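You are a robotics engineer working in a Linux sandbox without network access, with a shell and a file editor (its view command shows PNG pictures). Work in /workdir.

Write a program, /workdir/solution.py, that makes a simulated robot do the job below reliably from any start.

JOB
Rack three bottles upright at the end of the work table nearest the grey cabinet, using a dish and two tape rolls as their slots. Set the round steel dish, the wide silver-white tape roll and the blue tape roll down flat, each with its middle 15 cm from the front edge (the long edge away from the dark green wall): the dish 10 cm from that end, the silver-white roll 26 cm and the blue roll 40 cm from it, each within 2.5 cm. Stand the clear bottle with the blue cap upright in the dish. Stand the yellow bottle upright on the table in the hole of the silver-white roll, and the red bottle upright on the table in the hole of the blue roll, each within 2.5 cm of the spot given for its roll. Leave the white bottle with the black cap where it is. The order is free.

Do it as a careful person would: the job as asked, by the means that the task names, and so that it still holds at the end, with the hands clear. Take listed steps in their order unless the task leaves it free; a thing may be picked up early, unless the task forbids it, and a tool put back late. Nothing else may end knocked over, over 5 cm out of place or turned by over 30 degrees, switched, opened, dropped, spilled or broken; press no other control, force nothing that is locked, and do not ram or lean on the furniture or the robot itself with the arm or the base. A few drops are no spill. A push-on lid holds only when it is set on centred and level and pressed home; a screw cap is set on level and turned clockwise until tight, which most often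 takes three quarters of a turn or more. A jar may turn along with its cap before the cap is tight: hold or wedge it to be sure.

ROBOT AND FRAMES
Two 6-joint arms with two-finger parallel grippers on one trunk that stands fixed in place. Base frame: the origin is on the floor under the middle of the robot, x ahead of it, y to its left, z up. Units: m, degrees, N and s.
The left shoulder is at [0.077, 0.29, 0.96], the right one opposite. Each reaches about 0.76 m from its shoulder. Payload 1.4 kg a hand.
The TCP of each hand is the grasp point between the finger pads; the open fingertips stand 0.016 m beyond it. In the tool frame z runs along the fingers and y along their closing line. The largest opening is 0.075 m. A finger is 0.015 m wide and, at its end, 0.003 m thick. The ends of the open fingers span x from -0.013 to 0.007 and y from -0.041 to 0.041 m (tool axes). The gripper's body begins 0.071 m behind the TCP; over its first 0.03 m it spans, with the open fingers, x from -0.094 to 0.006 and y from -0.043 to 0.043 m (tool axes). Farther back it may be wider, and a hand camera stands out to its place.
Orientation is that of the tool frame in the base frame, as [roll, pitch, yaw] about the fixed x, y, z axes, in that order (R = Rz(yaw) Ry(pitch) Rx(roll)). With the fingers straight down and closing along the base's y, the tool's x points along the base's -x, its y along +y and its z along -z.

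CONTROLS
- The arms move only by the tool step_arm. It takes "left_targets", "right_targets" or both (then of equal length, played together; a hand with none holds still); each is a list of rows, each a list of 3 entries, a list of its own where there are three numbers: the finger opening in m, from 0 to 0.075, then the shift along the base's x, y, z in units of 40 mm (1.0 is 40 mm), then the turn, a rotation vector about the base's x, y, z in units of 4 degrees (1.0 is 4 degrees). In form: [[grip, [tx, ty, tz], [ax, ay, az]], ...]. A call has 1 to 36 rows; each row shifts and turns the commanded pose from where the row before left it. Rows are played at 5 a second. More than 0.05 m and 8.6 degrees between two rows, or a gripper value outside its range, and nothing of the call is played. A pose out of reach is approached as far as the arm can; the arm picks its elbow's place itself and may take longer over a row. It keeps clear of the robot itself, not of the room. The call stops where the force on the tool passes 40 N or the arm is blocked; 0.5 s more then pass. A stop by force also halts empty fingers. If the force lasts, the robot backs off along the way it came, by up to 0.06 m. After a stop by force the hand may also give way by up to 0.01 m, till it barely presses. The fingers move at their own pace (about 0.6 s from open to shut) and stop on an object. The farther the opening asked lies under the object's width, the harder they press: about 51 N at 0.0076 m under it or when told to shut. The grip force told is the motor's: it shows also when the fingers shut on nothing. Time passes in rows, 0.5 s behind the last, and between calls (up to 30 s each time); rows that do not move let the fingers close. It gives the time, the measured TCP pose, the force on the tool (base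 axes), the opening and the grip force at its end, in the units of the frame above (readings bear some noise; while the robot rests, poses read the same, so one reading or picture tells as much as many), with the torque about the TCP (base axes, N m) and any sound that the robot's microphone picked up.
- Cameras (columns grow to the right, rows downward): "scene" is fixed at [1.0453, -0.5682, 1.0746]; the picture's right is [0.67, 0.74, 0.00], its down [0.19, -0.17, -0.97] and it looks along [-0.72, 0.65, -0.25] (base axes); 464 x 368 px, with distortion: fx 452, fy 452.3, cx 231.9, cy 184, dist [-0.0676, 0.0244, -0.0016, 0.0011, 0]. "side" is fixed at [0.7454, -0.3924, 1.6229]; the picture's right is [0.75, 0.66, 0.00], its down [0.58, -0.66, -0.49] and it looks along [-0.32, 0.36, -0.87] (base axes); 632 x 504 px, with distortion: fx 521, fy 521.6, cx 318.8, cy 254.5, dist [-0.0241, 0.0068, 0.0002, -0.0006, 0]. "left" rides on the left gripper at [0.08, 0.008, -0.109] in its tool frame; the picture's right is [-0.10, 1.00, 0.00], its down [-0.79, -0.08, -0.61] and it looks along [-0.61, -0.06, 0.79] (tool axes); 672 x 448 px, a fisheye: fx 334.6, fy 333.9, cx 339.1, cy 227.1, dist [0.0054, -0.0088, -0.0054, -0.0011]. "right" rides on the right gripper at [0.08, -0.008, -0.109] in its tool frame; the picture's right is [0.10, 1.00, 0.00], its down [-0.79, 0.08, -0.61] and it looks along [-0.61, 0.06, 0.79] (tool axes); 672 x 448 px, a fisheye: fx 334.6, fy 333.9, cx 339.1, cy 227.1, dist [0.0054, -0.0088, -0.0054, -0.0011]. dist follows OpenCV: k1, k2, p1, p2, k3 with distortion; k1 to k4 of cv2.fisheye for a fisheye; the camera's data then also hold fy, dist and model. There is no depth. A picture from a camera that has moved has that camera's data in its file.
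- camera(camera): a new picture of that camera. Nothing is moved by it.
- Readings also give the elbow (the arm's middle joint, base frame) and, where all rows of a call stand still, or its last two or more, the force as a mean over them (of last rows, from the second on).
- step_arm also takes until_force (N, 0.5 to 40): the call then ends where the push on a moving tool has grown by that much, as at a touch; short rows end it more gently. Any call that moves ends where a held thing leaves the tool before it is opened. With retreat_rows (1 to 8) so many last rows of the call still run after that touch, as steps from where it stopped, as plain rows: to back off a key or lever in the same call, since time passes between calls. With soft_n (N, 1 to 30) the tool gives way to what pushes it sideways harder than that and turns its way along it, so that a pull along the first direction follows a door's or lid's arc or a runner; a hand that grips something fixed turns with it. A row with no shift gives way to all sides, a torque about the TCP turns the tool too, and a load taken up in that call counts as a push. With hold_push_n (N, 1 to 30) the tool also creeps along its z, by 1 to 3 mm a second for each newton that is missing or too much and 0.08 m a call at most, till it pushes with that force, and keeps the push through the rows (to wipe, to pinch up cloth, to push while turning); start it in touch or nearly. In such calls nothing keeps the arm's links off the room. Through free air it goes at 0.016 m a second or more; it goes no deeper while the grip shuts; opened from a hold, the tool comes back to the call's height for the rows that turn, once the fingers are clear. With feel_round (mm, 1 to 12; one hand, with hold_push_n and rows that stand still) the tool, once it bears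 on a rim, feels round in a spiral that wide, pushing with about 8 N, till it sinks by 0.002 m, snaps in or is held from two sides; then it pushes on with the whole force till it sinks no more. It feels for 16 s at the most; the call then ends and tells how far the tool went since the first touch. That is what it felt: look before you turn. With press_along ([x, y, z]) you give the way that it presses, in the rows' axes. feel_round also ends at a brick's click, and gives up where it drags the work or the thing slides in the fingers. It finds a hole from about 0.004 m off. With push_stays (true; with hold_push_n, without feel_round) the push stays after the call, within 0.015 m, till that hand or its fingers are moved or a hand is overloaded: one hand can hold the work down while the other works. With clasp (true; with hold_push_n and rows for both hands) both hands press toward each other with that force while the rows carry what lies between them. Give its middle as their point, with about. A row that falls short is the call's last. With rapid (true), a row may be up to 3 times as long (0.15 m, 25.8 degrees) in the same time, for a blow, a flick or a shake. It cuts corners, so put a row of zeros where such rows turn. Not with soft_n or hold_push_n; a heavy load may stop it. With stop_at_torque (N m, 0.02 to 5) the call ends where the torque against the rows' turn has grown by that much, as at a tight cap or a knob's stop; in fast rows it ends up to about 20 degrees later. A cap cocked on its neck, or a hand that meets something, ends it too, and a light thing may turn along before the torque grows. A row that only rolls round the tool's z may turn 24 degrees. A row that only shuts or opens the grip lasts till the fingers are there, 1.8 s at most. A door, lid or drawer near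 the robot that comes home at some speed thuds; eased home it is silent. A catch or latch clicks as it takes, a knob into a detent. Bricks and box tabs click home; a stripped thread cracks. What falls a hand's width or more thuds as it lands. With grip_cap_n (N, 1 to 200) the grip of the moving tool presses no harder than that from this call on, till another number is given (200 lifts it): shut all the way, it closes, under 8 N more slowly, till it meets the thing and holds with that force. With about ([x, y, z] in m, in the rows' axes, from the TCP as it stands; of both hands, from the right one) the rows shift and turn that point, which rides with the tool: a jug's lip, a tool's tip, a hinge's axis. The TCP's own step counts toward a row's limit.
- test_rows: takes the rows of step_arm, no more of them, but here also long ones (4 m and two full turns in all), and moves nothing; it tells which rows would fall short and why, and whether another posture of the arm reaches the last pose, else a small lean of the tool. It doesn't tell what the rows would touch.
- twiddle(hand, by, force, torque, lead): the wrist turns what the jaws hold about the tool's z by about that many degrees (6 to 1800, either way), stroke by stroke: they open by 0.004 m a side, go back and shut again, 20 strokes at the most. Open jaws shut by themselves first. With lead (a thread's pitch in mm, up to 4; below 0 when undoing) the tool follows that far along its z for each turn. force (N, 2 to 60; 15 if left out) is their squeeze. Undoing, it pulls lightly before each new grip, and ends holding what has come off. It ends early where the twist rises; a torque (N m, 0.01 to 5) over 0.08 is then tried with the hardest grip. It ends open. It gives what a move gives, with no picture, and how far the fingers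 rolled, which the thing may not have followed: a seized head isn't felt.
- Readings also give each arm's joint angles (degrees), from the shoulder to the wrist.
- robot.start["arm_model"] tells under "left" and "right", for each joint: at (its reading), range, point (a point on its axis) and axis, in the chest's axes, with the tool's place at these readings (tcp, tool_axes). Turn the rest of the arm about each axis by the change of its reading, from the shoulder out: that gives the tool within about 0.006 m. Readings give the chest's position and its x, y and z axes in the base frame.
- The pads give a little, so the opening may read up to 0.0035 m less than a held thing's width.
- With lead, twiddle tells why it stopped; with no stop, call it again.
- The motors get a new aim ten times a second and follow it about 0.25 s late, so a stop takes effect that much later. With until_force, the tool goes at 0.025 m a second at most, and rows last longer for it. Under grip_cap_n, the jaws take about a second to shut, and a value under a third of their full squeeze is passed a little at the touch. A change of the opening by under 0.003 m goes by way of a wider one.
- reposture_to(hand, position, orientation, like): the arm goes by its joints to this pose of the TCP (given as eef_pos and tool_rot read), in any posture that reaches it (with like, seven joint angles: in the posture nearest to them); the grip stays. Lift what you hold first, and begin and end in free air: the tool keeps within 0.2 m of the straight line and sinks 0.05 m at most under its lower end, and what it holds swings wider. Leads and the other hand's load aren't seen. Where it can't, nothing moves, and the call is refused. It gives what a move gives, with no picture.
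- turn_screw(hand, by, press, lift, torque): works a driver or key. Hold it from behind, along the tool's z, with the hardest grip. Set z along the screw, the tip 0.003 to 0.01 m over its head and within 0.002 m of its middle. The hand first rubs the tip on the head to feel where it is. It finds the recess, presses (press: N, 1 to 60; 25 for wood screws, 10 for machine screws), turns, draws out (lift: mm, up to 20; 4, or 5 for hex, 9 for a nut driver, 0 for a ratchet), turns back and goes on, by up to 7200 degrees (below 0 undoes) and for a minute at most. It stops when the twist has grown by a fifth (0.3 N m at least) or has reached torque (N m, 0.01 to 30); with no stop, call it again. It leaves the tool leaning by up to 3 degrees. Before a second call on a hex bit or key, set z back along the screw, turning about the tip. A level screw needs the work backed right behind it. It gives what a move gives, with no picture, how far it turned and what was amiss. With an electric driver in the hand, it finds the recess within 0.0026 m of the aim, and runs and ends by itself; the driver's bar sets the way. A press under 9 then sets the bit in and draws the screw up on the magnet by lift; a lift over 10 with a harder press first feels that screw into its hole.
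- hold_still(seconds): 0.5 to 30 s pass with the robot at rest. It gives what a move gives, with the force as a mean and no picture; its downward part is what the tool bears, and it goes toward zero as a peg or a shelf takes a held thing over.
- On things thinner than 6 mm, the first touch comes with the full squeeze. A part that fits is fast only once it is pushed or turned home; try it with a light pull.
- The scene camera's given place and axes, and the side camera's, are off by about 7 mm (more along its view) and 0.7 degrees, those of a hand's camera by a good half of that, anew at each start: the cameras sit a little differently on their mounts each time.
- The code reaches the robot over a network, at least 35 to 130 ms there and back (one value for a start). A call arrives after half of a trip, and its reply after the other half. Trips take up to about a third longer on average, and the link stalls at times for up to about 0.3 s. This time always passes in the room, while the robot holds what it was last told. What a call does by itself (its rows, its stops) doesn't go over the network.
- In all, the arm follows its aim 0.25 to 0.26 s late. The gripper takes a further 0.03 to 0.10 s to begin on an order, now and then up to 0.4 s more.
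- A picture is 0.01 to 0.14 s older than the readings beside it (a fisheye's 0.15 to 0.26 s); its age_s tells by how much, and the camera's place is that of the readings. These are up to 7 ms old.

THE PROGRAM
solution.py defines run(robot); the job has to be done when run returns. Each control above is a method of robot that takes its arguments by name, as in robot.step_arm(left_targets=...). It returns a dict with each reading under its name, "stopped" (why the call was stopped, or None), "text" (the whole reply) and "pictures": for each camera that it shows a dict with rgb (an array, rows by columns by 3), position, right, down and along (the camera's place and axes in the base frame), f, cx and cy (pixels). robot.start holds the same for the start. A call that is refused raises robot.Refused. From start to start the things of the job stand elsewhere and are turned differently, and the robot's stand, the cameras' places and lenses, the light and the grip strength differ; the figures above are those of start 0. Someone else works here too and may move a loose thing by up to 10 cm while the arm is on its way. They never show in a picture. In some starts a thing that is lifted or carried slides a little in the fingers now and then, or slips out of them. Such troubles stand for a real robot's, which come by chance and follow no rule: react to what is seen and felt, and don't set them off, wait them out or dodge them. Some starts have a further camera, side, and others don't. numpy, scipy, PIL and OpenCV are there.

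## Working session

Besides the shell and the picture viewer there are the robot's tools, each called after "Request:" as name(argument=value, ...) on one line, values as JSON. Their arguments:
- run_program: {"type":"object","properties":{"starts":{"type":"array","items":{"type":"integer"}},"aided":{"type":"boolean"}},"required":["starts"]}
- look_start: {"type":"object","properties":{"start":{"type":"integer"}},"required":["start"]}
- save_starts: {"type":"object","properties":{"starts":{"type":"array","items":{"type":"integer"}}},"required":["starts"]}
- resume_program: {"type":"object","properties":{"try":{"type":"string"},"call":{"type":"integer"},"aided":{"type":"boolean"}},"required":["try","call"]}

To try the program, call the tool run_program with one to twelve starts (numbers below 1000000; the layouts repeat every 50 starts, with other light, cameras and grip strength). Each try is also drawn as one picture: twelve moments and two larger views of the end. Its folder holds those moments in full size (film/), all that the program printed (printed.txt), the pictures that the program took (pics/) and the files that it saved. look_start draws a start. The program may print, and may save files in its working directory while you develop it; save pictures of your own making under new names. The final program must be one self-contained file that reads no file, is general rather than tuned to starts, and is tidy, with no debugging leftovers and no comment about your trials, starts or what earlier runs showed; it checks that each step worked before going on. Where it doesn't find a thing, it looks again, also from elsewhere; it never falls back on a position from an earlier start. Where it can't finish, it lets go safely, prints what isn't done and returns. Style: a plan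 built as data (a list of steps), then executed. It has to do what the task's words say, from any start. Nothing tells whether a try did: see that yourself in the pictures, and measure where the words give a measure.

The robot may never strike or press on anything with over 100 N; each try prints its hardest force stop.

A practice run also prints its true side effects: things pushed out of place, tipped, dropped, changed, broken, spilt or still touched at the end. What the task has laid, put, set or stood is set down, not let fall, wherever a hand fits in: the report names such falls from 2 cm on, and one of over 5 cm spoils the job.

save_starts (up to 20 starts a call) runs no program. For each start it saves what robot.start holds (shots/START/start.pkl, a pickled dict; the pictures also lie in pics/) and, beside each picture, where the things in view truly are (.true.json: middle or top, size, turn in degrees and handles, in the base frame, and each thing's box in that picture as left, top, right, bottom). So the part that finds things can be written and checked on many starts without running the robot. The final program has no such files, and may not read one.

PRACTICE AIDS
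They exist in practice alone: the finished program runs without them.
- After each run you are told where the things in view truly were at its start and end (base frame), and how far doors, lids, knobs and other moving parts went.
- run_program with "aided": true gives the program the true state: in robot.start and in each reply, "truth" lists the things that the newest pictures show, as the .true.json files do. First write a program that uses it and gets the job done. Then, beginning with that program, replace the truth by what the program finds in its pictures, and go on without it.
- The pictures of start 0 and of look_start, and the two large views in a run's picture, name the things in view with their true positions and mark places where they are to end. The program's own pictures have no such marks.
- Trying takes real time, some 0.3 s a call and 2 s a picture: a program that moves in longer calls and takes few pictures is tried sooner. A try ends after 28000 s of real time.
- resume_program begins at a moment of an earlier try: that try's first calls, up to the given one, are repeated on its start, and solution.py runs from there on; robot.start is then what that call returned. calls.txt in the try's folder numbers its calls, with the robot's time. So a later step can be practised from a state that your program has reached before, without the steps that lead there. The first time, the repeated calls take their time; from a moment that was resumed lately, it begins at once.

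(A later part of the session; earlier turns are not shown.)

```bash
cd /workdir && ls . dev src && wc -l src/* && cat dev/build.sh && cat src/a_head.py src/b_arm.py
```

```text
.:
dev
pics
runs
shots
solution.py
src
start0

dev:
build.sh
cam0.py
common.py
core.py
dbg.py
fake.py
free.py
mont.py
mounts.pkl
p1.py
p2.py
p3.py
poses.pkl
rec.py
replay.py
sab.py
show.py
sum.py
t1.py
t2.py
t3.py
t4.py
t5.py
t6.py

src:
a_head.py
b_arm.py
c_see.py
d_plan.py
e_do.py
  257 src/a_head.py
  101 src/b_arm.py
  588 src/c_see.py
  255 src/d_plan.py
  344 src/e_do.py
 1545 total
#!/bin/bash
cd /workdir
cat src/a_head.py src/b_arm.py src/c_see.py src/d_plan.py src/e_do.py > solution.py
[ "$1" = final ] || cat dev/rec.py >> solution.py
python3 -m py_compile solution.py && rm -rf __pycache__; wc -l solution.py
"""Rack three bottles in a dish and two tape rolls at the cabinet end of the work table.

Seeing:   outlines of the things, the table and the fingers are fitted to every picture; one
          Kalman filter holds their places together with the errors of cameras and joints.
Planning: the job is a list of Steps (thing, hand, spot), ordered for reach and clearance.
Doing:    every stage of a step is checked by eye or by feel; after a surprise the hand is
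          made safe, the table is surveyed and the rest of the list is planned again.
"""
import itertools
from collections import namedtuple
from contextlib import suppress
from functools import cache

import cv2
import numpy as np
from numpy.linalg import inv, norm
from scipy.spatial.transform import Rotation

DEG = np.pi / 180
X, Y, Z = np.eye(3)
FINGERS_DOWN = np.diag([-1.0, 1.0, -1.0])
HANDS = ("left", "right")
WIDE_OPEN = 0.075

TABLE_HEIGHT = 0.76
TABLE_BOARD = 0.03
FROM_FRONT = 0.15
FROM_END = {"dish": 0.10, "silver roll": 0.26, "blue roll": 0.40}
SLOT_OF = {"clear bottle": "dish", "yellow bottle": "silver roll", "red bottle": "blue roll"}
JOB = (*FROM_END, *SLOT_OF)


class Upset(Exception):
    """Something is not as the running step expects it."""


# ---------------------------------------------------------------- geometry

def unit(v):
    return v / (norm(v, axis=-1, keepdims=True) + 1e-12)


def ramp(value, zero, one):
    return np.clip((value - zero) / (one - zero), 0, 1)


def xyz(x, y, z):
    return np.stack(np.broadcast_arrays(x, y, z), -1).astype(float)


def turn(vector):
    """Rotation matrices of rotation vectors."""
    vector = np.array(vector, float)
    return Rotation.from_rotvec(vector.reshape(-1, 3)).as_matrix().reshape(vector.shape + (3,))


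def turn_between(a, b):
    """Rotation vectors, in base axes, that take poses a to poses b."""
    return Rotation.from_matrix(b[..., :3, :3] @ np.swapaxes(a[..., :3, :3], -1, -2)).as_rotvec()


def frame(axes, origin):
    axes, origin = np.asarray(axes, float), np.asarray(origin, float)
    pose = np.zeros(np.broadcast_shapes(axes.shape[:-2], origin.shape[:-1]) + (4, 4))
    pose[..., :3, :3], pose[..., :3, 3], pose[..., 3, 3] = axes, origin, 1
    return pose


def shift(vector):
    return frame(np.eye(3), vector)


def swing(vector, pivot):
    """The motion that turns by a rotation vector about a point."""
    return frame(turn(vector), pivot) @ shift(-np.asarray(pivot))


def frame_of_axes(axes, origin):
    return frame(Rotation.from_matrix(np.transpose(axes)).as_matrix(), origin)


def rotate(pose, vectors):
    return vectors @ np.swapaxes(pose[..., :3, :3], -1, -2)


def carry(pose, points):
    return rotate(pose, points) + pose[..., None, :3, 3]


def local(pose, point):
    """A point in the frames of poses."""
    return np.einsum("...ji,...j->...i", pose[..., :3, :3], point - pose[..., :3, 3])


def apart(a, b):
    """Level distance between the origins of two poses."""
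    return norm(a[..., :2, 3] - b[..., :2, 3], axis=-1)


def upright(pose):
    return pose[2, 2] > np.cos(7 * DEG)


def circle(count):
    angle = np.arange(count) * 2 * np.pi / count
    return xyz(np.cos(angle), np.sin(angle), 0)


def along_line(corners, spacing):
    """Points on a polyline and its direction at each."""
    points, directions = [], []
    for a, b in zip(np.array(corners, float), np.array(corners, float)[1:]):
        count = max(2, int(norm(b - a) / spacing))
        points += [a + (b - a) * (k + 0.5) / count for k in range(count)]
        directions += [unit(b - a)] * count
    return np.array(points), np.array(directions)


# ---------------------------------------------------------------- what the things look like

GREY, DARK, BLUE, YELLOW, RED = range(5)
SPACING = 0.005


class Shape:
    """A solid of revolution that stands on its origin.

    profile: (radius, height) up its outside; rings: radii of further edges on its top;
    paint: (radius, height, rise of the normal in degrees, colour) of bands on its surface;
    hole, floor: radius and height of the hollow that takes a bottle.
    """

    def __init__(self, profile, paint, rings=(), hole=0.0, floor=0.0):
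        self.profile = np.array(profile)
        self.radius, self.height = self.profile.max(0)
        self.hole, self.floor, self.middle = hole, floor, self.height / 2 * Z
        steps = np.diff(self.profile, axis=0)
        normals = np.vstack([[0, -1], unit(steps[:, ::-1] * [1, -1]), [0, 1]])
        corners = [(r, z, a, b) for (r, z), a, b in zip(profile, normals, normals[1:]) if b[1] > a[1]]
        corners += [(r, self.height, normals[-1], normals[-1]) for r in rings]
        self.rim, self.rim_way, self.below, self.above = np.swapaxes(
            [(r * e + z * Z, np.cross(Z, e), a[0] * e + a[1] * Z, b[0] * e + b[1] * Z)
             for r, z, a, b in corners for e in circle(max(20, int(2 * np.pi * r / SPACING)))], 0, 1)
        self.flank = np.array(
            [(*point, *way, side) for a, b in zip(profile, profile[1:]) if b[1] - a[1] > SPACING
             for point, way in zip(*along_line([a, b], SPACING)) for side in (-1, 1)]).T
        self.spots = np.array([r * e + z * Z for r, z, _, _ in paint for e in circle(20)])
        self.facing = np.array([np.cos(a * DEG) * e + np.sin(a * DEG) * Z
                                for _, _, a, _ in paint for e in circle(20)])
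        self.colours = np.repeat([band[3] for band in paint], 20)
        self.shell = np.array([self.radius_at(z) * e + z * Z for e in circle(20 if hole else 8)
                               for z in np.linspace(0, self.height, 2 if hole else 5)])

    def radius_at(self, height):
        return np.interp(height, self.profile[:, 1], self.profile[:, 0])

    def outline(self, eye):
        """Edge points, their directions and whether they show, for eyes in the shape's frame."""
        sight = eye[..., None, :] - self.rim
        below, above = (sight * self.below).sum(-1) > 0, (sight * self.above).sum(-1) > 0
        rim_shows = np.where(self.rim[:, 2] >= self.height, below | above, below ^ above)
        r, z, dr, dz, side = self.flank
        cosine = (r + dr / dz * (eye[..., 2:] - z)) / (np.hypot(eye[..., :1], eye[..., 1:2]) + 1e-9)
        angle = np.arctan2(eye[..., 1:2], eye[..., :1]) + side * np.arccos(cosine.clip(-1, 1))
        c, s = np.cos(angle), np.sin(angle)
        return (np.concatenate([self.rim + 0 * sight, xyz(r * c, r * s, z)], -2),
                np.concatenate([self.rim_way + 0 * sight, xyz(dr * c, dr * s, dz)], -2),
                np.concatenate([rim_shows, abs(cosine) < 1], -1))

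    def spots_show(self, eye):
        return (unit(eye[..., None, :] - self.spots) * self.facing).sum(-1) > 0.25

    def hides(self, points, eye, margin):
        """Whether the shape, grown by margin, lies between the eye and each point."""
        sight, ball = eye - points, np.hypot(self.radius, self.height / 2) + 0.005
        nearest = ((self.middle - points) * sight).sum(-1, keepdims=True) / (sight * sight).sum(-1, keepdims=True)
        hidden = norm(points + nearest.clip(0, 1) * sight - self.middle, axis=-1) < ball
        points, sight, nearest = points[hidden], sight[hidden], nearest[hidden]
        span = ball / norm(sight, axis=1, keepdims=True)
        ends = ([self.profile[0, 1], self.height + max(margin, 0)] - points[:, 2:]) / (sight[:, 2:] + 1e-9)
        first, last = ends.clip(nearest - span, nearest + span).T
        part = np.linspace(first, last, 24)
        x, y, z = np.moveaxis(points + part[..., None] * sight, -1, 0)
        reach = np.hypot(x, y)
        inside = (reach < self.radius_at(z) + margin) & (reach >= self.hole - margin) & (part > 0.01)
        hidden[hidden] = inside.any(0) & (first != last)
        return hidden

    def distance(self, points):
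        """Rough distance of points from the shape, below zero inside it."""
        r, z = np.hypot(points[..., 0], points[..., 1]), points[..., 2]
        if self.hole:
            blocks = [(np.maximum(r - self.radius, self.hole - r), z - self.height)]
        else:
            blocks = [(r - radius, np.maximum(z - top, -z)) for radius, top in self.profile[[3, 4, -1]]]
        return np.min([np.where((a > 0) & (b > 0), np.hypot(a, b), np.maximum(a, b)) for a, b in blocks], 0)


def small_bottle(colour):
    profile = [(0.019, 0), (0.022, 0.003), (0.022, 0.094), (0.0212, 0.099), (0.018, 0.105),
               (0.012, 0.111), (0.012, 0.131)]
    paint = [(0.022, 0.012, 0, colour), (0.022, 0.083, 0, colour), (0.022, 0.091, 0, colour),
             (0.0195, 0.102, 30, colour), (0.012, 0.122, 0, DARK)]
    return Shape(profile, paint)


SHAPES = {
    "blue roll": Shape([(0.0562, 0), (0.0562, 0.0247)], rings=(0.038, 0.041), hole=0.038,
                       paint=[(0.046, 0.0247, 90, BLUE), (0.052, 0.0247, 90, BLUE), (0.0562, 0.014, 0, BLUE)]),
    "yellow bottle": small_bottle(YELLOW),
    "red bottle": small_bottle(RED),
    "clear bottle": Shape([(0.0285, 0), (0.032, 0.004), (0.032, 0.108), (0.0302, 0.116), (0.0222, 0.132),
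                           (0.0132, 0.148), (0.015, 0.152), (0.015, 0.171)],
                          paint=[(0.032, 0.04, 0, GREY), (0.032, 0.08, 0, GREY), (0.026, 0.124, 28, GREY),
                                 (0.015, 0.163, 0, BLUE), (0.009, 0.171, 90, BLUE)]),
    "white bottle": small_bottle(GREY),
    "silver roll": Shape([(0.0577, 0), (0.0577, 0.048)], rings=(0.0378,), hole=0.038,
                         paint=[(0.046, 0.048, 90, GREY), (0.053, 0.048, 90, GREY)]),
    "dish": Shape([(0.0635, 0.011), (0.0752, 0.041)], hole=0.064, floor=0.014,
                  paint=[(0.035, 0.041, 90, GREY), (0.06, 0.041, 90, GREY)]),
}

# Edges of the table in its own frame: origin at the corner, x across it, y off the cabinet end.
FRONT_EDGE = along_line([(0, -0.01, -0.001), (0, -1.0, -0.001)], 0.01)
FRONT_UNDERSIDE = along_line([(0, -0.01, -TABLE_BOARD), (0, -1.0, -TABLE_BOARD)], 0.01)
END_EDGE = along_line([(0.01, 0, -0.001), (0.7, 0, -0.001)], 0.008)

# A finger in the tool frame, y counted from its pad: the edges that its camera sees, and its hull.
FINGER_EDGES = (
    [(0.007, 0.0036, 0.0084), (0.007, 0.0072, -0.012), (0.007, 0.0138, -0.0283),
     (0.007, 0.0211, -0.0456), (0.007, 0.0239, -0.0537)],
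    [(-0.0147, 0.0007, 0.0074), (-0.0202, 0.0007, 0.0002), (-0.0396, 0.0007, -0.0303)],
    [(0.0067, 0.0008, 0.0149), (0.0067, 0.0014, 0.0149), (0.0067, 0.002, 0.0149)])
FINGER_HULL = np.array(
    [(0.007, 0, 0.016), (0.007, 0.003, 0.016), (-0.011, 0, 0.016), (-0.011, 0.003, 0.016),
     (0.007, 0.025, -0.054), (-0.058, 0, -0.054), (0.007, 0, -0.072), (0.007, 0.027, -0.072)])
PALM_HULL = np.array(list(itertools.product((-0.094, 0.008), (-0.05, 0.05), (-0.06, -0.13))))


def beside_pad(points, gap, side):
    return (np.array(points) + gap / 2 * Y) * [1, side, 1]


def gripper_balls(gap):
    """Balls (x, y, z, radius in the tool frame) that cover fingers, palm, camera and wrist."""
    finger = np.array(
        [(0.003, 0.001, 0.012, 0.004), (-0.008, 0.001, 0.012, 0.004), (0.002, 0.002, -0.001, 0.005),
         (-0.015, 0.002, -0.001, 0.005), (0, 0.004, -0.016, 0.007), (-0.022, 0.004, -0.016, 0.007),
         (-0.002, 0.008, -0.032, 0.01), (-0.03, 0.008, -0.032, 0.01), (-0.004, 0.013, -0.048, 0.012)]
        + [(x, 0.013, -0.06, 0.014) for x in (-0.004, -0.024, -0.044, -0.064, -0.084)])
    rest = [(x, y, -0.072, 0.016) for x in (-0.008, -0.044, -0.08) for y in (-0.036, -0.012, 0.012, 0.036)]
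    rest += [(0.088, 0, -0.12, 0.024), (0.055, 0, -0.12, 0.012), (0.03, 0, -0.12, 0.012),
             (0.005, 0, -0.12, 0.012), (-0.048, 0, -0.11, 0.04), (-0.044, 0, -0.19, 0.075)]
    fingers = [np.c_[beside_pad(finger[:, :3], gap, side), finger[:, 3]] for side in (-1, 1)]
    return np.vstack(fingers + [rest])


# ---------------------------------------------------------------- arms

class Arm:
    """Kinematics and latest readings of one arm."""

    MARGIN = np.array([4, 4, 16, 3, 4, 5]) * DEG
    FRICTION = np.array([0.2, 0.6, 0.4, 0.25, 0.3, 0.25]) * DEG    # how far a moving joint trails its aim

    def __init__(self, hand, start):
        model, real = start["arm_model"][hand], [0, 1, 3, 4, 5, 6]
        chest = np.array(start["chest position"])
        self.hand = hand
        self.zero = np.radians(model["at"])[real]
        self.low, self.high = np.radians(model["range"])[real].T
        self.points = np.array(model["point"])[real] + chest
        self.axes = unit(np.array(model["axis"])[real])
        self.home = frame_of_axes(model["tool_axes"], model["tcp"] + chest)

        # Restate the chain pointing ahead, with the three wrist axes square to each other.
        square = np.array([0, 20, 80, 80, 90, 0]) * DEG
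        links = self.links(square)
        self.points = carry(links, self.points[:, None])[:, 0]
        self.axes = rotate(links, self.axes[:, None])[:, 0]
        self.home, self.zero = links[-1] @ self.home, square
        self.wrist = self.points[5] + self.axes[5] * (self.axes[5] @ (self.points[4] - self.points[5]))
        self.low[2] = self.solve(frame(FINGERS_DOWN, 2 * X))[2]    # the stretched elbow
        self.bias, self.trim = np.zeros(6), np.eye(4)    # the tool truly is at trim @ tool(joints + bias)
        self.lag = np.zeros(6)                           # aims less the readings
        self.grip = WIDE_OPEN
        self.read(start)

    def read(self, reply):
        axes = Rotation.from_euler("xyz", reply[self.hand + "_tool_rot"], degrees=True).as_matrix()
        self.joints = self.solve(frame(axes, reply[self.hand + "_eef_pos"]))
        self.gap = reply[self.hand + "_finger_gap"]
        self.support = reply.get(self.hand + "_mean force", reply[self.hand + "_ft_force"])[2]

    def links(self, joints):
        """The motion of each link from where it is at the zero posture."""
        motions = swing((joints - self.zero)[..., None] * self.axes, self.points)
        return np.array(list(itertools.accumulate(np.moveaxis(motions, -3, 0), np.matmul)))

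    def tool(self, joints):
        return self.links(joints)[-1] @ self.home

    def solve(self, tool):
        """Joint angles for tool poses; the elbow ends stretched where a pose is too far."""
        def in_plane(point):
            return point[0] - self.points[0, 0] + 1j * point[2]

        wrist = carry(tool, local(self.home, self.wrist)[None])[..., 0, :] - self.points[0] * [1, 1, 0]
        heading = np.arctan2(wrist[..., 1], wrist[..., 0])
        basis = np.array([self.axes[3], self.axes[4], np.cross(self.axes[3], self.axes[4])])
        m = basis @ turn(-heading[..., None] * Z) @ tool[..., :3, :3] @ self.home[:3, :3].T @ basis.T
        pitch = np.arctan2(-m[..., 1, 2], m[..., 2, 2])
        sideways = np.arcsin(m[..., 0, 2].clip(-1, 1))
        roll = np.arctan2(-m[..., 0, 1], m[..., 0, 0]) * np.sign(basis[2] @ self.axes[5])
        shoulder, elbow, cuff = map(in_plane, self.points[1:4])
        upper, fore = elbow - shoulder, cuff - elbow
        span = (np.hypot(wrist[..., 0], wrist[..., 1]) + 1j * wrist[..., 2] - shoulder
                - (in_plane(self.wrist) - cuff) * np.exp(-1j * pitch))
        cosine = (abs(span) ** 2 - abs(upper) ** 2 - abs(fore) ** 2) / (2 * abs(upper * fore))
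        bend = np.angle(fore / upper) + np.arccos(np.clip(cosine, -1, 1))
        lean = np.angle((upper + fore * np.exp(-1j * bend)) / span)
        return self.zero + np.stack(
            [heading * np.sign(self.axes[0, 2]), lean, bend, pitch - lean - bend, sideways, roll], -1)

    def trim_for(self, offset):
        """The shift that makes up for offsets of the joints at the square posture, where positions read true."""
        return shift((self.home - self.tool(self.zero + offset))[:3, 3])

    def aim(self, tool):
        """The joint readings at true tool poses."""
        return self.solve(inv(self.trim) @ tool) - self.bias

    def slack(self, tool):
        """The least angle that any joint has left before its margin, as read or truly."""
        joints = np.array([self.aim(tool), self.solve(tool)])
        return (np.minimum(joints - self.low, self.high - joints) - self.MARGIN).min((0, -1))

    def reach(self, tool):
        """True tool poses, leaned outward about the grasp point as far as the arm needs."""
        outward = unit(np.cross(tool[..., :3, 3] - self.points[0], Z))
        low, high = self.low + self.MARGIN / 2, self.high - self.MARGIN / 2
        for _ in range(16):
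            joints = np.array([self.aim(tool), self.solve(tool)])
            lean = np.maximum(0.5 * (joints[..., 3] - high[3]), low[2] - joints[..., 2]).max(0).clip(0, 8 * DEG)
            if lean.max() < 0.1 * DEG:
                break
            tool = swing(lean[..., None] * outward, tool[..., :3, 3]) @ tool
        return self.tool(joints[1])

    def lead(self, joints):
        """Tool poses to aim at, so that the joints pass through these angles in spite of friction."""
        lags = [self.lag]
        for step in np.diff(joints, axis=0):
            self.lag = (self.lag + (4 * step).clip(-self.FRICTION, self.FRICTION)).clip(-self.FRICTION, self.FRICTION)
            lags.append(self.lag)
        return self.tool(joints + lags)
```

```bash
cd /workdir && cat src/c_see.py
```

```text
# ---------------------------------------------------------------- pictures

class View:
    """One picture: its lens, and maps of its edges and colours."""

    WAYS = 12

    def __init__(self, camera, picture):
        self.camera, self.lens = camera, picture
        rgb = cv2.GaussianBlur(np.asarray(picture["rgb"], np.float32), (0, 0), 0.8)
        self.covered = np.zeros(rgb.shape[:2], np.uint8)
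        lab = cv2.cvtColor(rgb / 255, cv2.COLOR_RGB2Lab)
        self.du = cv2.Sobel(lab, cv2.CV_32F, 1, 0, scale=1 / 8)
        self.dv = cv2.Sobel(lab, cv2.CV_32F, 0, 1, scale=1 / 8)
        uu, vv, uv = (cv2.GaussianBlur(np.einsum("ijk,ijk->ij", a, b), (0, 0), 1.2)
                      for a, b in ((self.du, self.du), (self.dv, self.dv), (self.du, self.dv)))
        contrast = np.hypot(uu - vv, 2 * uv) + 1e-6
        strength = contrast / (contrast + 4) * (contrast / (uu + vv + 1e-5)) ** 2
        self.edges = []
        for angle in np.arange(self.WAYS, dtype=np.float32) * 2 * np.pi / self.WAYS:
            agree = np.maximum(0, (np.cos(angle) * (uu - vv) + np.sin(angle) * 2 * uv) / contrast)
            self.edges.append(strength * agree * agree * agree)
        self.spread = {}

        red, green, blue = np.moveaxis(np.log(rgb + 8), -1, 0)
        a, b = red - green, green - blue
        self.warmth = a + b
        self.paint = np.stack([
            ramp(np.hypot(a - 0.12, b - 0.1), 0.45, 0.3) * ramp(lab[..., 0], 14, 22),
            ramp(lab[..., 0], 42, 28),
            ramp(a + 2 * b, -0.1, -0.3),
            ramp(b - 2 * a, -0.2, 0.1) * ramp(b, 0.4, 0.65),
            ramp(a - 0.6 * b, 0.4, 0.55)], -1)

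    def pixels(self, points):
        """Where points, given in the camera's frame, are in the picture."""
        lens, k = self.lens, self.lens.get("dist", np.zeros(5))
        x, y, z = np.moveaxis(points, -1, 0)
        if lens.get("model") == "fisheye":
            r = np.hypot(x, y) + 1e-12
            angle = np.minimum(np.arctan2(r, z), 1.45)
            s = angle * angle
            scale = angle * (1 + s * (k[0] + s * (k[1] + s * (k[2] + s * k[3])))) / r
            u, v = x * scale, y * scale
        else:
            z = np.maximum(z, 0.5 * np.hypot(x, y) + 1e-6)
            x, y = x / z, y / z
            s = x * x + y * y
            scale = 1 + s * (k[0] + s * (k[1] + s * k[4]))
            u = x * scale + 2 * k[2] * x * y + k[3] * (s + 2 * x * x)
            v = y * scale + 2 * k[3] * x * y + k[2] * (s + 2 * y * y)
        return np.stack([lens["f"] * u + lens["cx"], lens.get("fy", lens["f"]) * v + lens["cy"]], -1)

    def strokes(self, points, directions):
        """Pixels of edge points and the normals of the edges there."""
        at = self.pixels(points)
        way = unit(self.pixels(points + 1e-4 * directions) - at)
        return at, way[..., ::-1] * [1, -1]

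    def index(self, at):
        rows, columns = self.covered.shape
        at = np.rint(at).astype(int)
        return at[..., 1].clip(0, rows - 1), at[..., 0].clip(0, columns - 1)

    def cover(self, hulls, margin):
        """Mask the picture's border and these convex bodies, given in the camera's frame."""
        mask = np.zeros_like(self.covered)
        part = np.linspace(0, 1, 5)[:, None, None, None]
        for hull in hulls:
            points = (hull[:, None] * part + hull * (1 - part)).reshape(-1, 3)
            points = points[points[:, 2] > 0.005]
            if len(points) > 2:
                cv2.fillConvexPoly(mask, cv2.convexHull(np.rint(self.pixels(points)).astype(np.int32)), 1)
        mask = cv2.dilate(mask, np.ones((2 * margin + 1,) * 2, np.uint8))
        mask[:3] = mask[-3:] = mask[:, :3] = mask[:, -3:] = 1
        if self.lens.get("model") == "fisheye":
            v, u = np.indices(mask.shape)
            mask[np.hypot(u - self.lens["cx"], v - self.lens["cy"]) > 0.99 * self.lens["f"]] = 1
        self.covered = mask

    def open_at(self, at):
        return self.covered[self.index(at)] == 0

    def painted(self, at, colours):
        return self.paint[(*self.index(at), colours)]

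    def edge_near(self, at, normals, radius):
        """How clear an edge with this normal lies within radius pixels, from 0 to 1."""
        if radius not in self.spread:
            disc = cv2.getStructuringElement(cv2.MORPH_ELLIPSE, (2 * radius + 1,) * 2)
            self.spread[radius] = np.array(
                [cv2.GaussianBlur(cv2.dilate(e, disc), (0, 0), 0.3 + radius / 2) for e in self.edges])
        way = np.rint(np.arctan2(normals[..., 1], normals[..., 0]) * self.WAYS / np.pi).astype(int)
        return self.spread[radius][(way % self.WAYS, *self.index(at))]

    def snap(self, at, normals, reach):
        """Distance along each normal to the likeliest edge, and how clear that edge is."""
        steps = np.arange(-int(5 * reach + 4), int(5 * reach + 4) + 1) / 2
        probe = (at[:, None] + steps[:, None] * normals[:, None]).astype(np.float32)
        du, dv = (cv2.remap(d, probe, None, cv2.INTER_LINEAR) for d in (self.du, self.dv))
        nu, nv = normals.T[..., None, None]
        across, along = ((du * nu + dv * nv) ** 2).sum(-1), ((du * nv - dv * nu) ** 2).sum(-1)
        slope = cv2.GaussianBlur(np.sqrt(across), (5, 1), 1.0)
        before, here, after = slope[:, :-2], slope[:, 1:-1], slope[:, 2:]
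        clear = (across / (across + 2) * (across / (across + along + 1e-9)) ** 4)[:, 1:-1]
        clear = clear * (here > before) * (here >= after)
        offset = steps[1:-1] + ((before - after) / np.minimum(before - 2 * here + after, -1e-6)).clip(-1, 1) / 4
        best = np.arange(len(at)), (clear * np.sqrt(here) * np.exp(-(offset / (reach + 0.5)) ** 2 / 2)).argmax(1)
        return offset[best], clear[best]


def camera_pose(picture):
    return frame_of_axes([picture["right"], picture["down"], picture["along"]], picture["position"])


def mean_where(values, chosen):
    return (values * chosen).sum(-1) / np.maximum(chosen.sum(-1), 1)


# ---------------------------------------------------------------- where everything is

Sighting = namedtuple("Sighting", "share match")    # part of the outline in view; how well it fits


def merit(sightings):
    share, match = np.reshape(list(sightings), (-1, 2)).T
    return share @ match / max(share.sum(), 1e-6)


class Scene:
    """Places of the things, the table and the cameras, and the errors of the joint readings.

    The filter's state is a small motion (shift, turn) of each body in the frame that it is fixed
    in, and for each arm a lasting offset and a passing play of its six joints.
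    """

    OFFSET = np.array([0.6, 0.7, 0.7, 3.6, 2.2, 3.0]) * DEG
    PLAY = np.array([0.2, 0.25, 0.3, 0.7, 0.6, 0.5]) * DEG
    SURE, FOUND, DOUBTED, GONE = 0.72, 0.5, 0.45, 0.2

    def __init__(self, arms, pictures):
        self.arms = arms
        self.random = np.random.default_rng(0)
        names = ["table", *SHAPES, *pictures, *itertools.product(HANDS, ("offset", "play"))]
        self.part = {name: slice(6 * k, 6 * k + 6) for k, name in enumerate(names)}
        self.size = 6 * len(names)
        self.covariance = np.zeros((self.size, self.size))
        self.pose, self.holder, self.error, self.mount = {}, {}, {}, {}
        self.missing, self.sightings, self.calibrated = set(SHAPES), {}, set()
        self.strayed = set()    # things that got lost and so may no longer stand upright
        for camera, picture in pictures.items():
            if camera in HANDS:
                self.mount[camera] = inv(arms[camera].tool(arms[camera].joints)) @ camera_pose(picture)
                self.put(camera, self.mount[camera], np.diag([0.0045] * 3 + [0.3 * DEG] * 3), camera)
                for kind, spread in (("offset", self.OFFSET), ("play", self.PLAY)):
                    self.error[camera, kind] = np.zeros(6)
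                    self.loosen((camera, kind), np.diag(spread))
            else:
                self.put(camera, camera_pose(picture), np.diag([0.006] * 3 + [0.5 * DEG] * 3))

    # -- state

    def loosen(self, name, spread, keep=1.0):
        part = self.part[name]
        self.covariance[part] *= keep
        self.covariance[:, part] *= keep
        self.covariance[part, part] += spread @ spread.T

    def put(self, name, pose, spread, holder=None):
        self.pose[name], self.holder[name] = pose, holder
        self.loosen(name, spread, keep=0.0)
        self.missing.discard(name)

    def lay(self, name, pose, spread):
        loose = 0 if upright(pose) else 1
        self.put(name, pose, np.diag([spread, spread, 0.01 * loose] + [6 * DEG * loose] * 3))

    def sway(self, name, slide, tilt):
        """Spread of a held thing that may slide along the pads and tilt about the grasp point."""
        spread = np.diag([slide, 0.3 * slide, 1.5 * slide, 0.7 * tilt, tilt, 0.7 * tilt])
        spread[:3, 3:] = np.cross(spread[3:, 3:], self.pose[name][:3, 3]).T
        return spread

    def take(self, name, hand):
        self.put(name, inv(self.tool(hand)) @ self.pose[name], np.zeros((6, 6)), hand)
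        self.loosen(name, self.sway(name, 0.004, 4 * DEG) + np.diag([0, 0.003, 0, 0, 0, 0]))
        self.strayed.discard(name)

    def release(self, name):
        pose = self.place(name)
        lying = pose[2, 2] < np.cos(60 * DEG)
        self.lay(name, pose if lying else self.standing(name, pose[:2, 3]), 0.006)
        if lying:
            self.strayed.add(name)

    def lose(self, name):
        if self.holder[name]:
            self.release(name)
        self.missing.add(name)
        self.strayed.add(name)

    def load(self, hand):
        return next((name for name in SHAPES if self.holder.get(name) == hand), None)

    def known(self):
        return [name for name in SHAPES if name not in self.missing]

    def layout(self):
        """Poses of the things on the table, as last seen."""
        return {name: self.pose[name] for name in SHAPES if name in self.pose and not self.holder[name]}

    def standing(self, name, spots):
        """Upright poses of a thing at these spots, on the table or on the floor of the dish."""
        height = TABLE_HEIGHT
        if not SHAPES[name].hole and "dish" in self.layout():
            height = height + SHAPES["dish"].floor * (norm(spots - self.pose["dish"][:2, 3], axis=-1) < 0.05)
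        return shift(xyz(spots[..., 0], spots[..., 1], height))

    def toppled(self, name, guesses):
        """Poses from rows of (x, y, bearing, tilt, share of the height of the slot that it may lean on)."""
        shape = SHAPES[name]
        x, y, bearing, tilt, raised = np.moveaxis(guesses, -1, 0)
        middles = frame(turn(xyz(-tilt * np.sin(bearing), tilt * np.cos(bearing), 0)), xyz(x, y, 0))
        poses, prop = middles @ shift(-shape.middle), 0
        for other, pose in self.layout().items():
            if other != name and SHAPES[other].hole and not shape.hole:
                prop = np.maximum(prop, SHAPES[other].height * (apart(middles, pose) < SHAPES[other].radius))
        poses[..., 2, 3] += TABLE_HEIGHT + prop * raised.clip(0, 1) - carry(poses, shape.shell)[..., 2].min(-1)
        return poses

    def joint_errors(self, hand, change=None):
        """The offset and the play of an arm's joints."""
        keys = (hand, "offset"), (hand, "play")
        return [self.error[key] + (0 if change is None else change[self.part[key]]) for key in keys]

    def tool(self, hand, change=None):
        """Where the tool truly is."""
        arm, (offset, play) = self.arms[hand], self.joint_errors(hand, change)
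        return arm.trim_for(offset) @ arm.tool(arm.joints + offset + play)

    def changed(self, name, change):
        if change is None:
            return self.pose[name]
        motion = change[self.part[name]]
        return frame(turn(motion[3:]) @ self.pose[name][:3, :3], self.pose[name][:3, 3] + motion[:3])

    def place(self, name, change=None):
        """A body's pose in the base frame."""
        pose = self.changed(name, change)
        return self.tool(self.holder[name], change) @ pose if self.holder[name] else pose

    def commit(self, change, covariance):
        self.pose = {name: self.changed(name, change) for name in self.pose}
        self.error = {key: value + change[self.part[key]] for key, value in self.error.items()}
        self.covariance = covariance
        for hand, arm in self.arms.items():
            offset, play = self.joint_errors(hand)
            arm.bias, arm.trim = offset + play, arm.trim_for(offset)

    def twists(self, name, hand, change):
        """How a body, or a bare hand, moves (velocity at the origin, turn) with each number of the state."""
        twists, axes = np.zeros((self.size, 6)), np.eye(3)
        if hand:
            arm, (offset, play) = self.arms[hand], self.joint_errors(hand, change)
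            links = arm.trim_for(offset) @ arm.links(arm.joints + offset + play)
            hinges, ways = carry(links, arm.points[:, None])[:, 0], rotate(links, arm.axes[:, None])[:, 0]
            twists[self.part[hand, "offset"]] = twists[self.part[hand, "play"]] = np.c_[np.cross(hinges, ways), ways]
            twists[self.part[hand, "offset"], :3] -= np.cross(arm.axes, arm.home[:3, 3] - arm.points)
            axes = (links[-1] @ arm.home)[:3, :3].T
        if name in self.pose:
            origin = self.place(name, change)[:3, 3]
            twists[self.part[name]] = np.block([[axes, 0 * axes], [np.cross(origin, axes), axes]])
        return twists

    # -- what a picture should show

    def cover_robot(self, view):
        to_camera, hulls = inv(self.place(view.camera)), []
        cube = np.array(list(itertools.product((-1, 1), repeat=3)))
        for hand, arm in self.arms.items():
            tool = self.tool(hand)
            parts = [beside_pad(FINGER_HULL, arm.gap, side) for side in (-1, 1)] + [PALM_HULL]
            if hand != view.camera:
                parts = [(part[:, None] + 0.008 * cube[::3]).reshape(-1, 3) for part in parts[:2]]
                parts += [cube * [0.06, 0.075, 0.025] + [-0.044, 0, -0.068],
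                          cube * [0.07, 0.025, 0.02] + [0.04, 0, -0.12]]
                joints = carry(arm.links(arm.solve(tool)), arm.points[:, None])[:, 0]
                spine = np.vstack([joints[1:], carry(tool, np.array([[-0.044, 0, -0.11]]))])
                hulls += [np.vstack([a + 0.04 * cube, b + 0.04 * cube]) for a, b in zip(spine, spine[1:])]
            hulls += [carry(tool, part) for part in parts]
        view.cover([carry(to_camera, hull) for hull in hulls], 4)

    def unhidden(self, name, points, eye, places):
        """Whether points of a body are clear of the things at these places, itself included."""
        clear = np.ones(points.shape[:-1], bool)
        for other, pose in places.items():
            margin = -0.001 if other == name else 0.002
            clear &= ~SHAPES[other].hides(carry(inv(pose), points), local(pose, eye), margin)
        return clear

    def drawing(self, view, name, change):
        """A body's edge points and directions and its paint spots and colours, in the camera's frame.
< truncated lines 303-341 >
...self.covariance)
        root = vectors * np.sqrt(values.clip(0))
        for scale, radius in rounds:
            trials = scale * self.random.standard_normal((1500, self.size)) @ root.T
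            trials[0] = 0
            score = np.zeros(len(trials))
            for name in names:
                points, directions, spots, colours, _ = self.drawing(view, name, change)
                points, directions, spots, colours = points[::2], directions[::2], spots[::2], colours[::2]
                at, normals = view.strokes(points, directions)
                at = at + np.moveaxis(self.flow(view, name, points, change) @ trials.T, -1, 0)
                score += ((view.edge_near(at, normals, radius) - 0.4) * view.open_at(at)).sum(-1)
                at = view.pixels(spots) + np.moveaxis(self.flow(view, name, spots, change) @ trials.T, -1, 0)
                score += ((view.painted(at, colours) - 0.5) * view.open_at(at)).sum(-1)
            change = change + trials[score.argmax()]
        return change

    def fine_fit(self, view, names, change, reaches=(4, 3, 2, 1.5, 1, 1)):
        """Pull the outlines onto the picture's edges; gives the change of state and its covariance."""
        covariance = self.covariance
        for reach in reaches:
            rows = []
            for name in names:
                points, directions = self.drawing(view, name, change)[:2]
                at, normals = view.strokes(points, directions)
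                free = view.open_at(at)
                if free.any():
                    offset, clear = view.snap(at[free], normals[free], reach)
                    slopes = np.einsum("pi,pis->ps", normals[free], self.flow(view, name, points[free], change))
                    spacing = SPACING * view.lens["f"] / norm(points[free], axis=1)
                    rows.append((slopes, offset, clear * np.minimum(spacing / 20, 0.3)))
            if not rows:
                return 0 * change, self.covariance
            slopes, offset, trust = map(np.concatenate, zip(*rows))
            wanted = offset + slopes @ change
            for _ in range(3):
                weight = trust / reach ** 2 / (1 + ((wanted - slopes @ change) / reach) ** 2) ** 2
                information = slopes.T @ (slopes * weight[:, None])
                covariance = np.linalg.solve(np.eye(self.size) + self.covariance @ information, self.covariance)
                change = covariance @ (slopes.T @ (weight * wanted))
        return change, (covariance + covariance.T) / 2

    def judge(self, view, name, change):
        points, directions, spots, colours, count = self.drawing(view, name, change)
        at, normals = view.strokes(points, directions)
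        free = view.open_at(at)
        if free.sum() < 12:
            return Sighting(0.0, 0.0)
        offset, clear = view.snap(at[free], normals[free], 1)
        allowed = 0.9 + 0.0004 * view.lens["f"] / norm(points[free], axis=1)
        match = ((abs(offset) < allowed) & (clear > 0.3)).mean()
        at = view.pixels(spots)
        return Sighting(free.sum() / count, match * self.paint_match(view, at, colours, view.open_at(at), 1.0))

    @staticmethod
    def paint_match(view, at, colours, shows, benefit):
        """How well the worst of a thing's colours shows; one out of sight counts as benefit."""
        painted, worst = view.painted(at, colours), 1.0
        for colour in set(colours):
            chosen = shows & (colours == colour)
            share = ((painted * chosen).sum(-1) + 2 * benefit) / (chosen.sum(-1) + 2)
            worst = np.minimum(worst, ramp(share, -0.6 if colour == DARK else 0.05, 0.65))
        return worst

    # -- finding

    def likeness(self, view, name, poses, change, radius):
        """How much the picture looks like the thing at each of these poses; far from its last place counts less."""
        shape, camera = SHAPES[name], self.place(view.camera, change)
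        eye, seen = camera[:3, 3], inv(camera) @ poses
        near = 1 - 0.25 * ramp(apart(poses, self.place(name)), 0.13, 0.3) if name in self.pose else 1
        at = view.pixels(carry(seen, shape.spots))
        shows = shape.spots_show(local(poses, eye)) & view.open_at(at)
        if radius is None:
            return near * self.paint_match(view, at, shape.colours, shows, 0.2)
        others = {other: self.place(other, change) for other in self.known() if other != name}
        shows &= self.unhidden(name, carry(poses, shape.spots), eye, others)
        paint = self.paint_match(view, at, shape.colours, shows, 0.2)
        points, directions, faces = (part[:, ::2] for part in shape.outline(local(poses, eye)))
        at, normals = view.strokes(carry(seen, points)[faces], rotate(seen, directions)[faces])
        clear = view.open_at(at) & self.unhidden(name, carry(poses, points)[faces], eye, others)
        edges = np.zeros(faces.shape)
        edges[faces] = np.where(clear, view.edge_near(at, normals, radius), 0.3)
        return near * paint * mean_where(edges, faces)

    def search_standing(self, view, name, change):
        """The upright pose on the table at which the picture looks most like the thing."""
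        step = 0.008
        spots = np.stack(np.meshgrid(np.arange(0.2, 0.8, step), np.arange(-0.65, 0.65, step)), -1).reshape(-1, 2)
        poses = self.standing(name, spots)
        if "table" in self.pose:
            across, off_end, _ = local(self.pose["table"], poses[:, :3, 3]).T
            poses = poses[(across > 0) & (across < 0.4) & (off_end < 0)]
        paint = self.likeness(view, name, poses, change, None)
        poses = poses[np.argsort(-paint)[:min(3000, (paint > 0.35).sum())]]
        if not len(poses):
            return None
        nudges = np.array(list(itertools.product((-1, -0.5, 0, 0.5, 1), repeat=2)))
        for radius, keep in zip((8, 3) if view.camera in HANDS else (3, 1), (30, 4)):
            best = poses[np.argsort(-self.likeness(view, name, poses, change, radius))[:keep]]
            step /= 2
            poses = self.standing(name, (best[:, None, :2, 3] + step * nudges).reshape(-1, 2))
        return poses[self.likeness(view, name, poses, change, 1).argmax()]

    def search_toppled(self, view, name, change):
        """The leaning or lying pose, near its last place, at which the picture looks most like the thing."""
        count, most = 24000, 60 * DEG if SHAPES[name].hole else 150 * DEG
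        spots = self.pose[name][:2, 3] + self.random.normal(size=(count, 2)) * self.random.uniform(0.01, 0.2, (count, 1))
        guesses = np.c_[spots, self.random.uniform((0, 8 * DEG, -0.3), (2 * np.pi, most, 1.2), (count, 3))]
        guesses[:, 3] = np.minimum(guesses[:, 3], 90 * DEG)
        wide, narrow = (8, 3) if view.camera in HANDS else (3, 1)
        for radius, keep in ((None, 3000), (wide, 48)):
            guesses = guesses[np.argsort(-self.likeness(view, name, self.toppled(name, guesses), change, radius))[:keep]]
        spread = np.array([0.008, 0.008, 10 * DEG, 8 * DEG, 0.3])
        for scale, radius in ((1, wide), (0.6, narrow), (0.4, narrow), (0.25, 1), (0.15, 1)):
            nudges = scale * spread * self.random.normal(size=(len(guesses), 1200 // len(guesses), 5))
            nudges[:, 0] = 0
            trials = guesses[:, None] + nudges
            scores = self.likeness(view, name, self.toppled(name, trials.reshape(-1, 5)), change, radius)
            scores = scores.reshape(len(guesses), -1)
            better = np.argsort(-scores.max(1))[:len(guesses) // 2]
            guesses = trials[better, scores.argmax(1)[better]]
        pose = self.toppled(name, guesses[0])
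        return None if upright(pose) else pose

    def find(self, view, name, change):
        """Search the picture for a thing that is missing or does not show well where it is believed to be."""
        share = self.sightings[name].share
        searches = [(self.search_standing, self.FOUND)] + [(self.search_toppled, 0.6)] * (name in self.strayed)
        for search, needed in searches:
            pose = search(view, name, change) if self.sightings[name].match < self.SURE else None
            if pose is not None:
                change = self.try_at(view, name, pose, change, max(needed, self.sightings[name].match + 0.12))
        if share > 0.5 and self.sightings[name].match < self.GONE:
            self.lose(name)
        return change

    def try_at(self, view, name, pose, change, needed):
        """Believe the thing to be at this pose if the picture bears that out."""
        before = dict(self.pose), dict(self.holder), set(self.missing), self.covariance
        self.covariance = 0 * self.covariance
        self.lay(name, pose, 0.01)
        change = change.copy()
        change[self.part[name]] = 0
        self.covariance = before[3].copy()
        self.lay(name, pose, 0.03)
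        sighting = self.judge(view, name, change)
        if sighting.match > 0.2:
            names = [other for other in self.known() if other == name or self.sightings[other].match > self.GONE]
            fitted = self.fine_fit(view, names + ["table"] * ("table" in self.pose), change, (2, 1.5, 1))[0]
            sighting = self.judge(view, name, fitted)
            if sighting.share > 0.4 and sighting.match > needed:
                self.sightings[name] = sighting
                return fitted
        self.pose, self.holder, self.missing, self.covariance = before
        return change

    def find_table(self, view, change):
        """Look outward from the things for the two lines where the table's wood ends."""
        to_camera = inv(self.place(view.camera, change))
        spots = np.array([self.place(name, change)[:3, 3] for name in self.known()])
        start = xyz(spots[:, 0].min(), spots[:, 1].max(), TABLE_HEIGHT)
        at = view.pixels(carry(to_camera, start + xyz(*np.meshgrid(np.linspace(0, 0.2, 9), np.linspace(-0.3, 0.1, 15)), 0)))
        wood = np.median(view.warmth[view.index(at)])
        corner = start
        for outward, lengthwise, span, far in ((Y, X, (0.0, 0.3), 0.5), (-X, Y, (-0.6, -0.02), 0.2)):
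            distances = np.arange(0.01, far, 0.002)
            lines = corner + distances[:, None, None] * outward + np.linspace(*span, 50)[:, None] * lengthwise
            at, normals = view.strokes(carry(to_camera, lines), rotate(to_camera, lengthwise))
            within, beyond = (view.pixels(carry(to_camera, lines + d * outward)) for d in (-0.012, 0.02))
            shows = view.open_at(at) & view.open_at(within) & view.open_at(beyond)
            within, beyond = view.warmth[view.index(within)], view.warmth[view.index(beyond)]
            votes = view.edge_near(at, normals, 3) * ramp(within - beyond, 0, 0.2) * ramp(within / wood, 0.5, 0.8)
            score = mean_where(votes, shows) * (shows.sum(-1) >= 15)
            if score.max() < 0.3:
                return
            first = np.argmax(score > 0.7 * score.max())
            corner = corner + distances[first + score[first:first + 6].argmax()] * outward
        self.put("table", shift(corner), np.diag([0.02, 0.02, 0, 0, 0, 1.5 * DEG]))

    def calibrate(self, view):
        """Find how a hand's camera sits on its mount from the outline of the fingers."""
        view.cover([], 0)
        change = self.rough_fit(view, ["fingers"], np.zeros(self.size), ((1.3, 8), (0.6, 3), (0.25, 3)))
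        change, covariance = self.fine_fit(view, ["fingers"], change)
        if self.judge(view, "fingers", change).match > 0.7:
            self.commit(change, covariance)
            self.calibrated.add(view.camera)

    def observe(self, camera, picture):
        """Take in one picture; afterwards sightings tells what it showed of each thing."""
        view = View(camera, picture)
        self.sightings = {name: Sighting(0.0, 0.0) for name in (*SHAPES, "table")}
        rounds = ((1.0, 8), (0.5, 3), (0.25, 3))
        if camera in HANDS:
            arm = self.arms[camera]
            arm.joints = arm.solve(camera_pose(picture) @ inv(self.mount[camera]))
            self.error[camera, "play"] *= 0.6
            self.loosen((camera, "play"), 0.8 * np.diag(self.PLAY), keep=0.6)
            self.commit(np.zeros(self.size), self.covariance)
            if camera not in self.calibrated:
                self.calibrate(view)
                rounds = ((1.6, 8), (1.0, 8), (0.5, 8), (0.25, 3), (0.12, 3))
        self.cover_robot(view)
        load = self.load(camera)
        resting = [name for name in self.known() if not self.holder[name]]
        for name in resting:
            self.loosen(name, np.diag([0.001, 0.001, 0, 0, 0, 0]))

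        names = resting + ["table"] * ("table" in self.pose)
        change = self.best_fit(view, names, np.zeros(self.size), rounds)
        if load:
            self.loosen(load, self.sway(load, 0.004, 3 * DEG))
            whole, self.covariance = self.covariance, np.zeros_like(self.covariance)
            self.covariance[self.part[load], self.part[load]] = whole[self.part[load], self.part[load]]
            change[self.part[load]] = self.best_fit(view, [load], 0 * change, ((2.0, 8), *rounds))[self.part[load]]
            self.covariance = whole
        for name in names + [load] * bool(load):
            self.sightings[name] = self.judge(view, name, change)

        anchored = camera not in HANDS or not names or any(self.sightings[n].match > self.FOUND for n in names)
        for name in list(SHAPES) * (2 if self.missing - self.strayed else 1) if anchored else ():
            share, match = self.sightings[name]
            enough = self.SURE if name in self.strayed else self.DOUBTED
            if name in self.missing or (name in resting and share > 0.2 and match < enough):
                change = self.find(view, name, change)
        if "table" not in self.pose and camera in HANDS and anchored and len(self.known()) > 2:
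            self.find_table(view, change)

        names = [name for name in self.known() if self.sightings[name].match > self.GONE]
        names += ["table"] * ("table" in self.pose)
        change, covariance = self.fine_fit(view, names, change, (3, 2, 1.5, 1, 1))
        for name in names:
            self.sightings[name] = self.judge(view, name, change)
        if merit(self.sightings[name] for name in names) > self.FOUND:
            self.commit(change, covariance)

    def best_fit(self, view, names, change, rounds):
        """Fit from the present belief and, as long as that is not plainly right, from rough searches too."""
        best, top = change, -1
        for start, enough in ((change, 0.78), (None, 0.65), (None, 0.6), (None, 0)):
            fit = self.fine_fit(view, names, self.rough_fit(view, names, change, rounds) if start is None else start)[0]
            value = merit(self.judge(view, name, fit) for name in names)
            if value > top:
                best, top = fit, value
            if top > enough or not names:
                break
        return best
```

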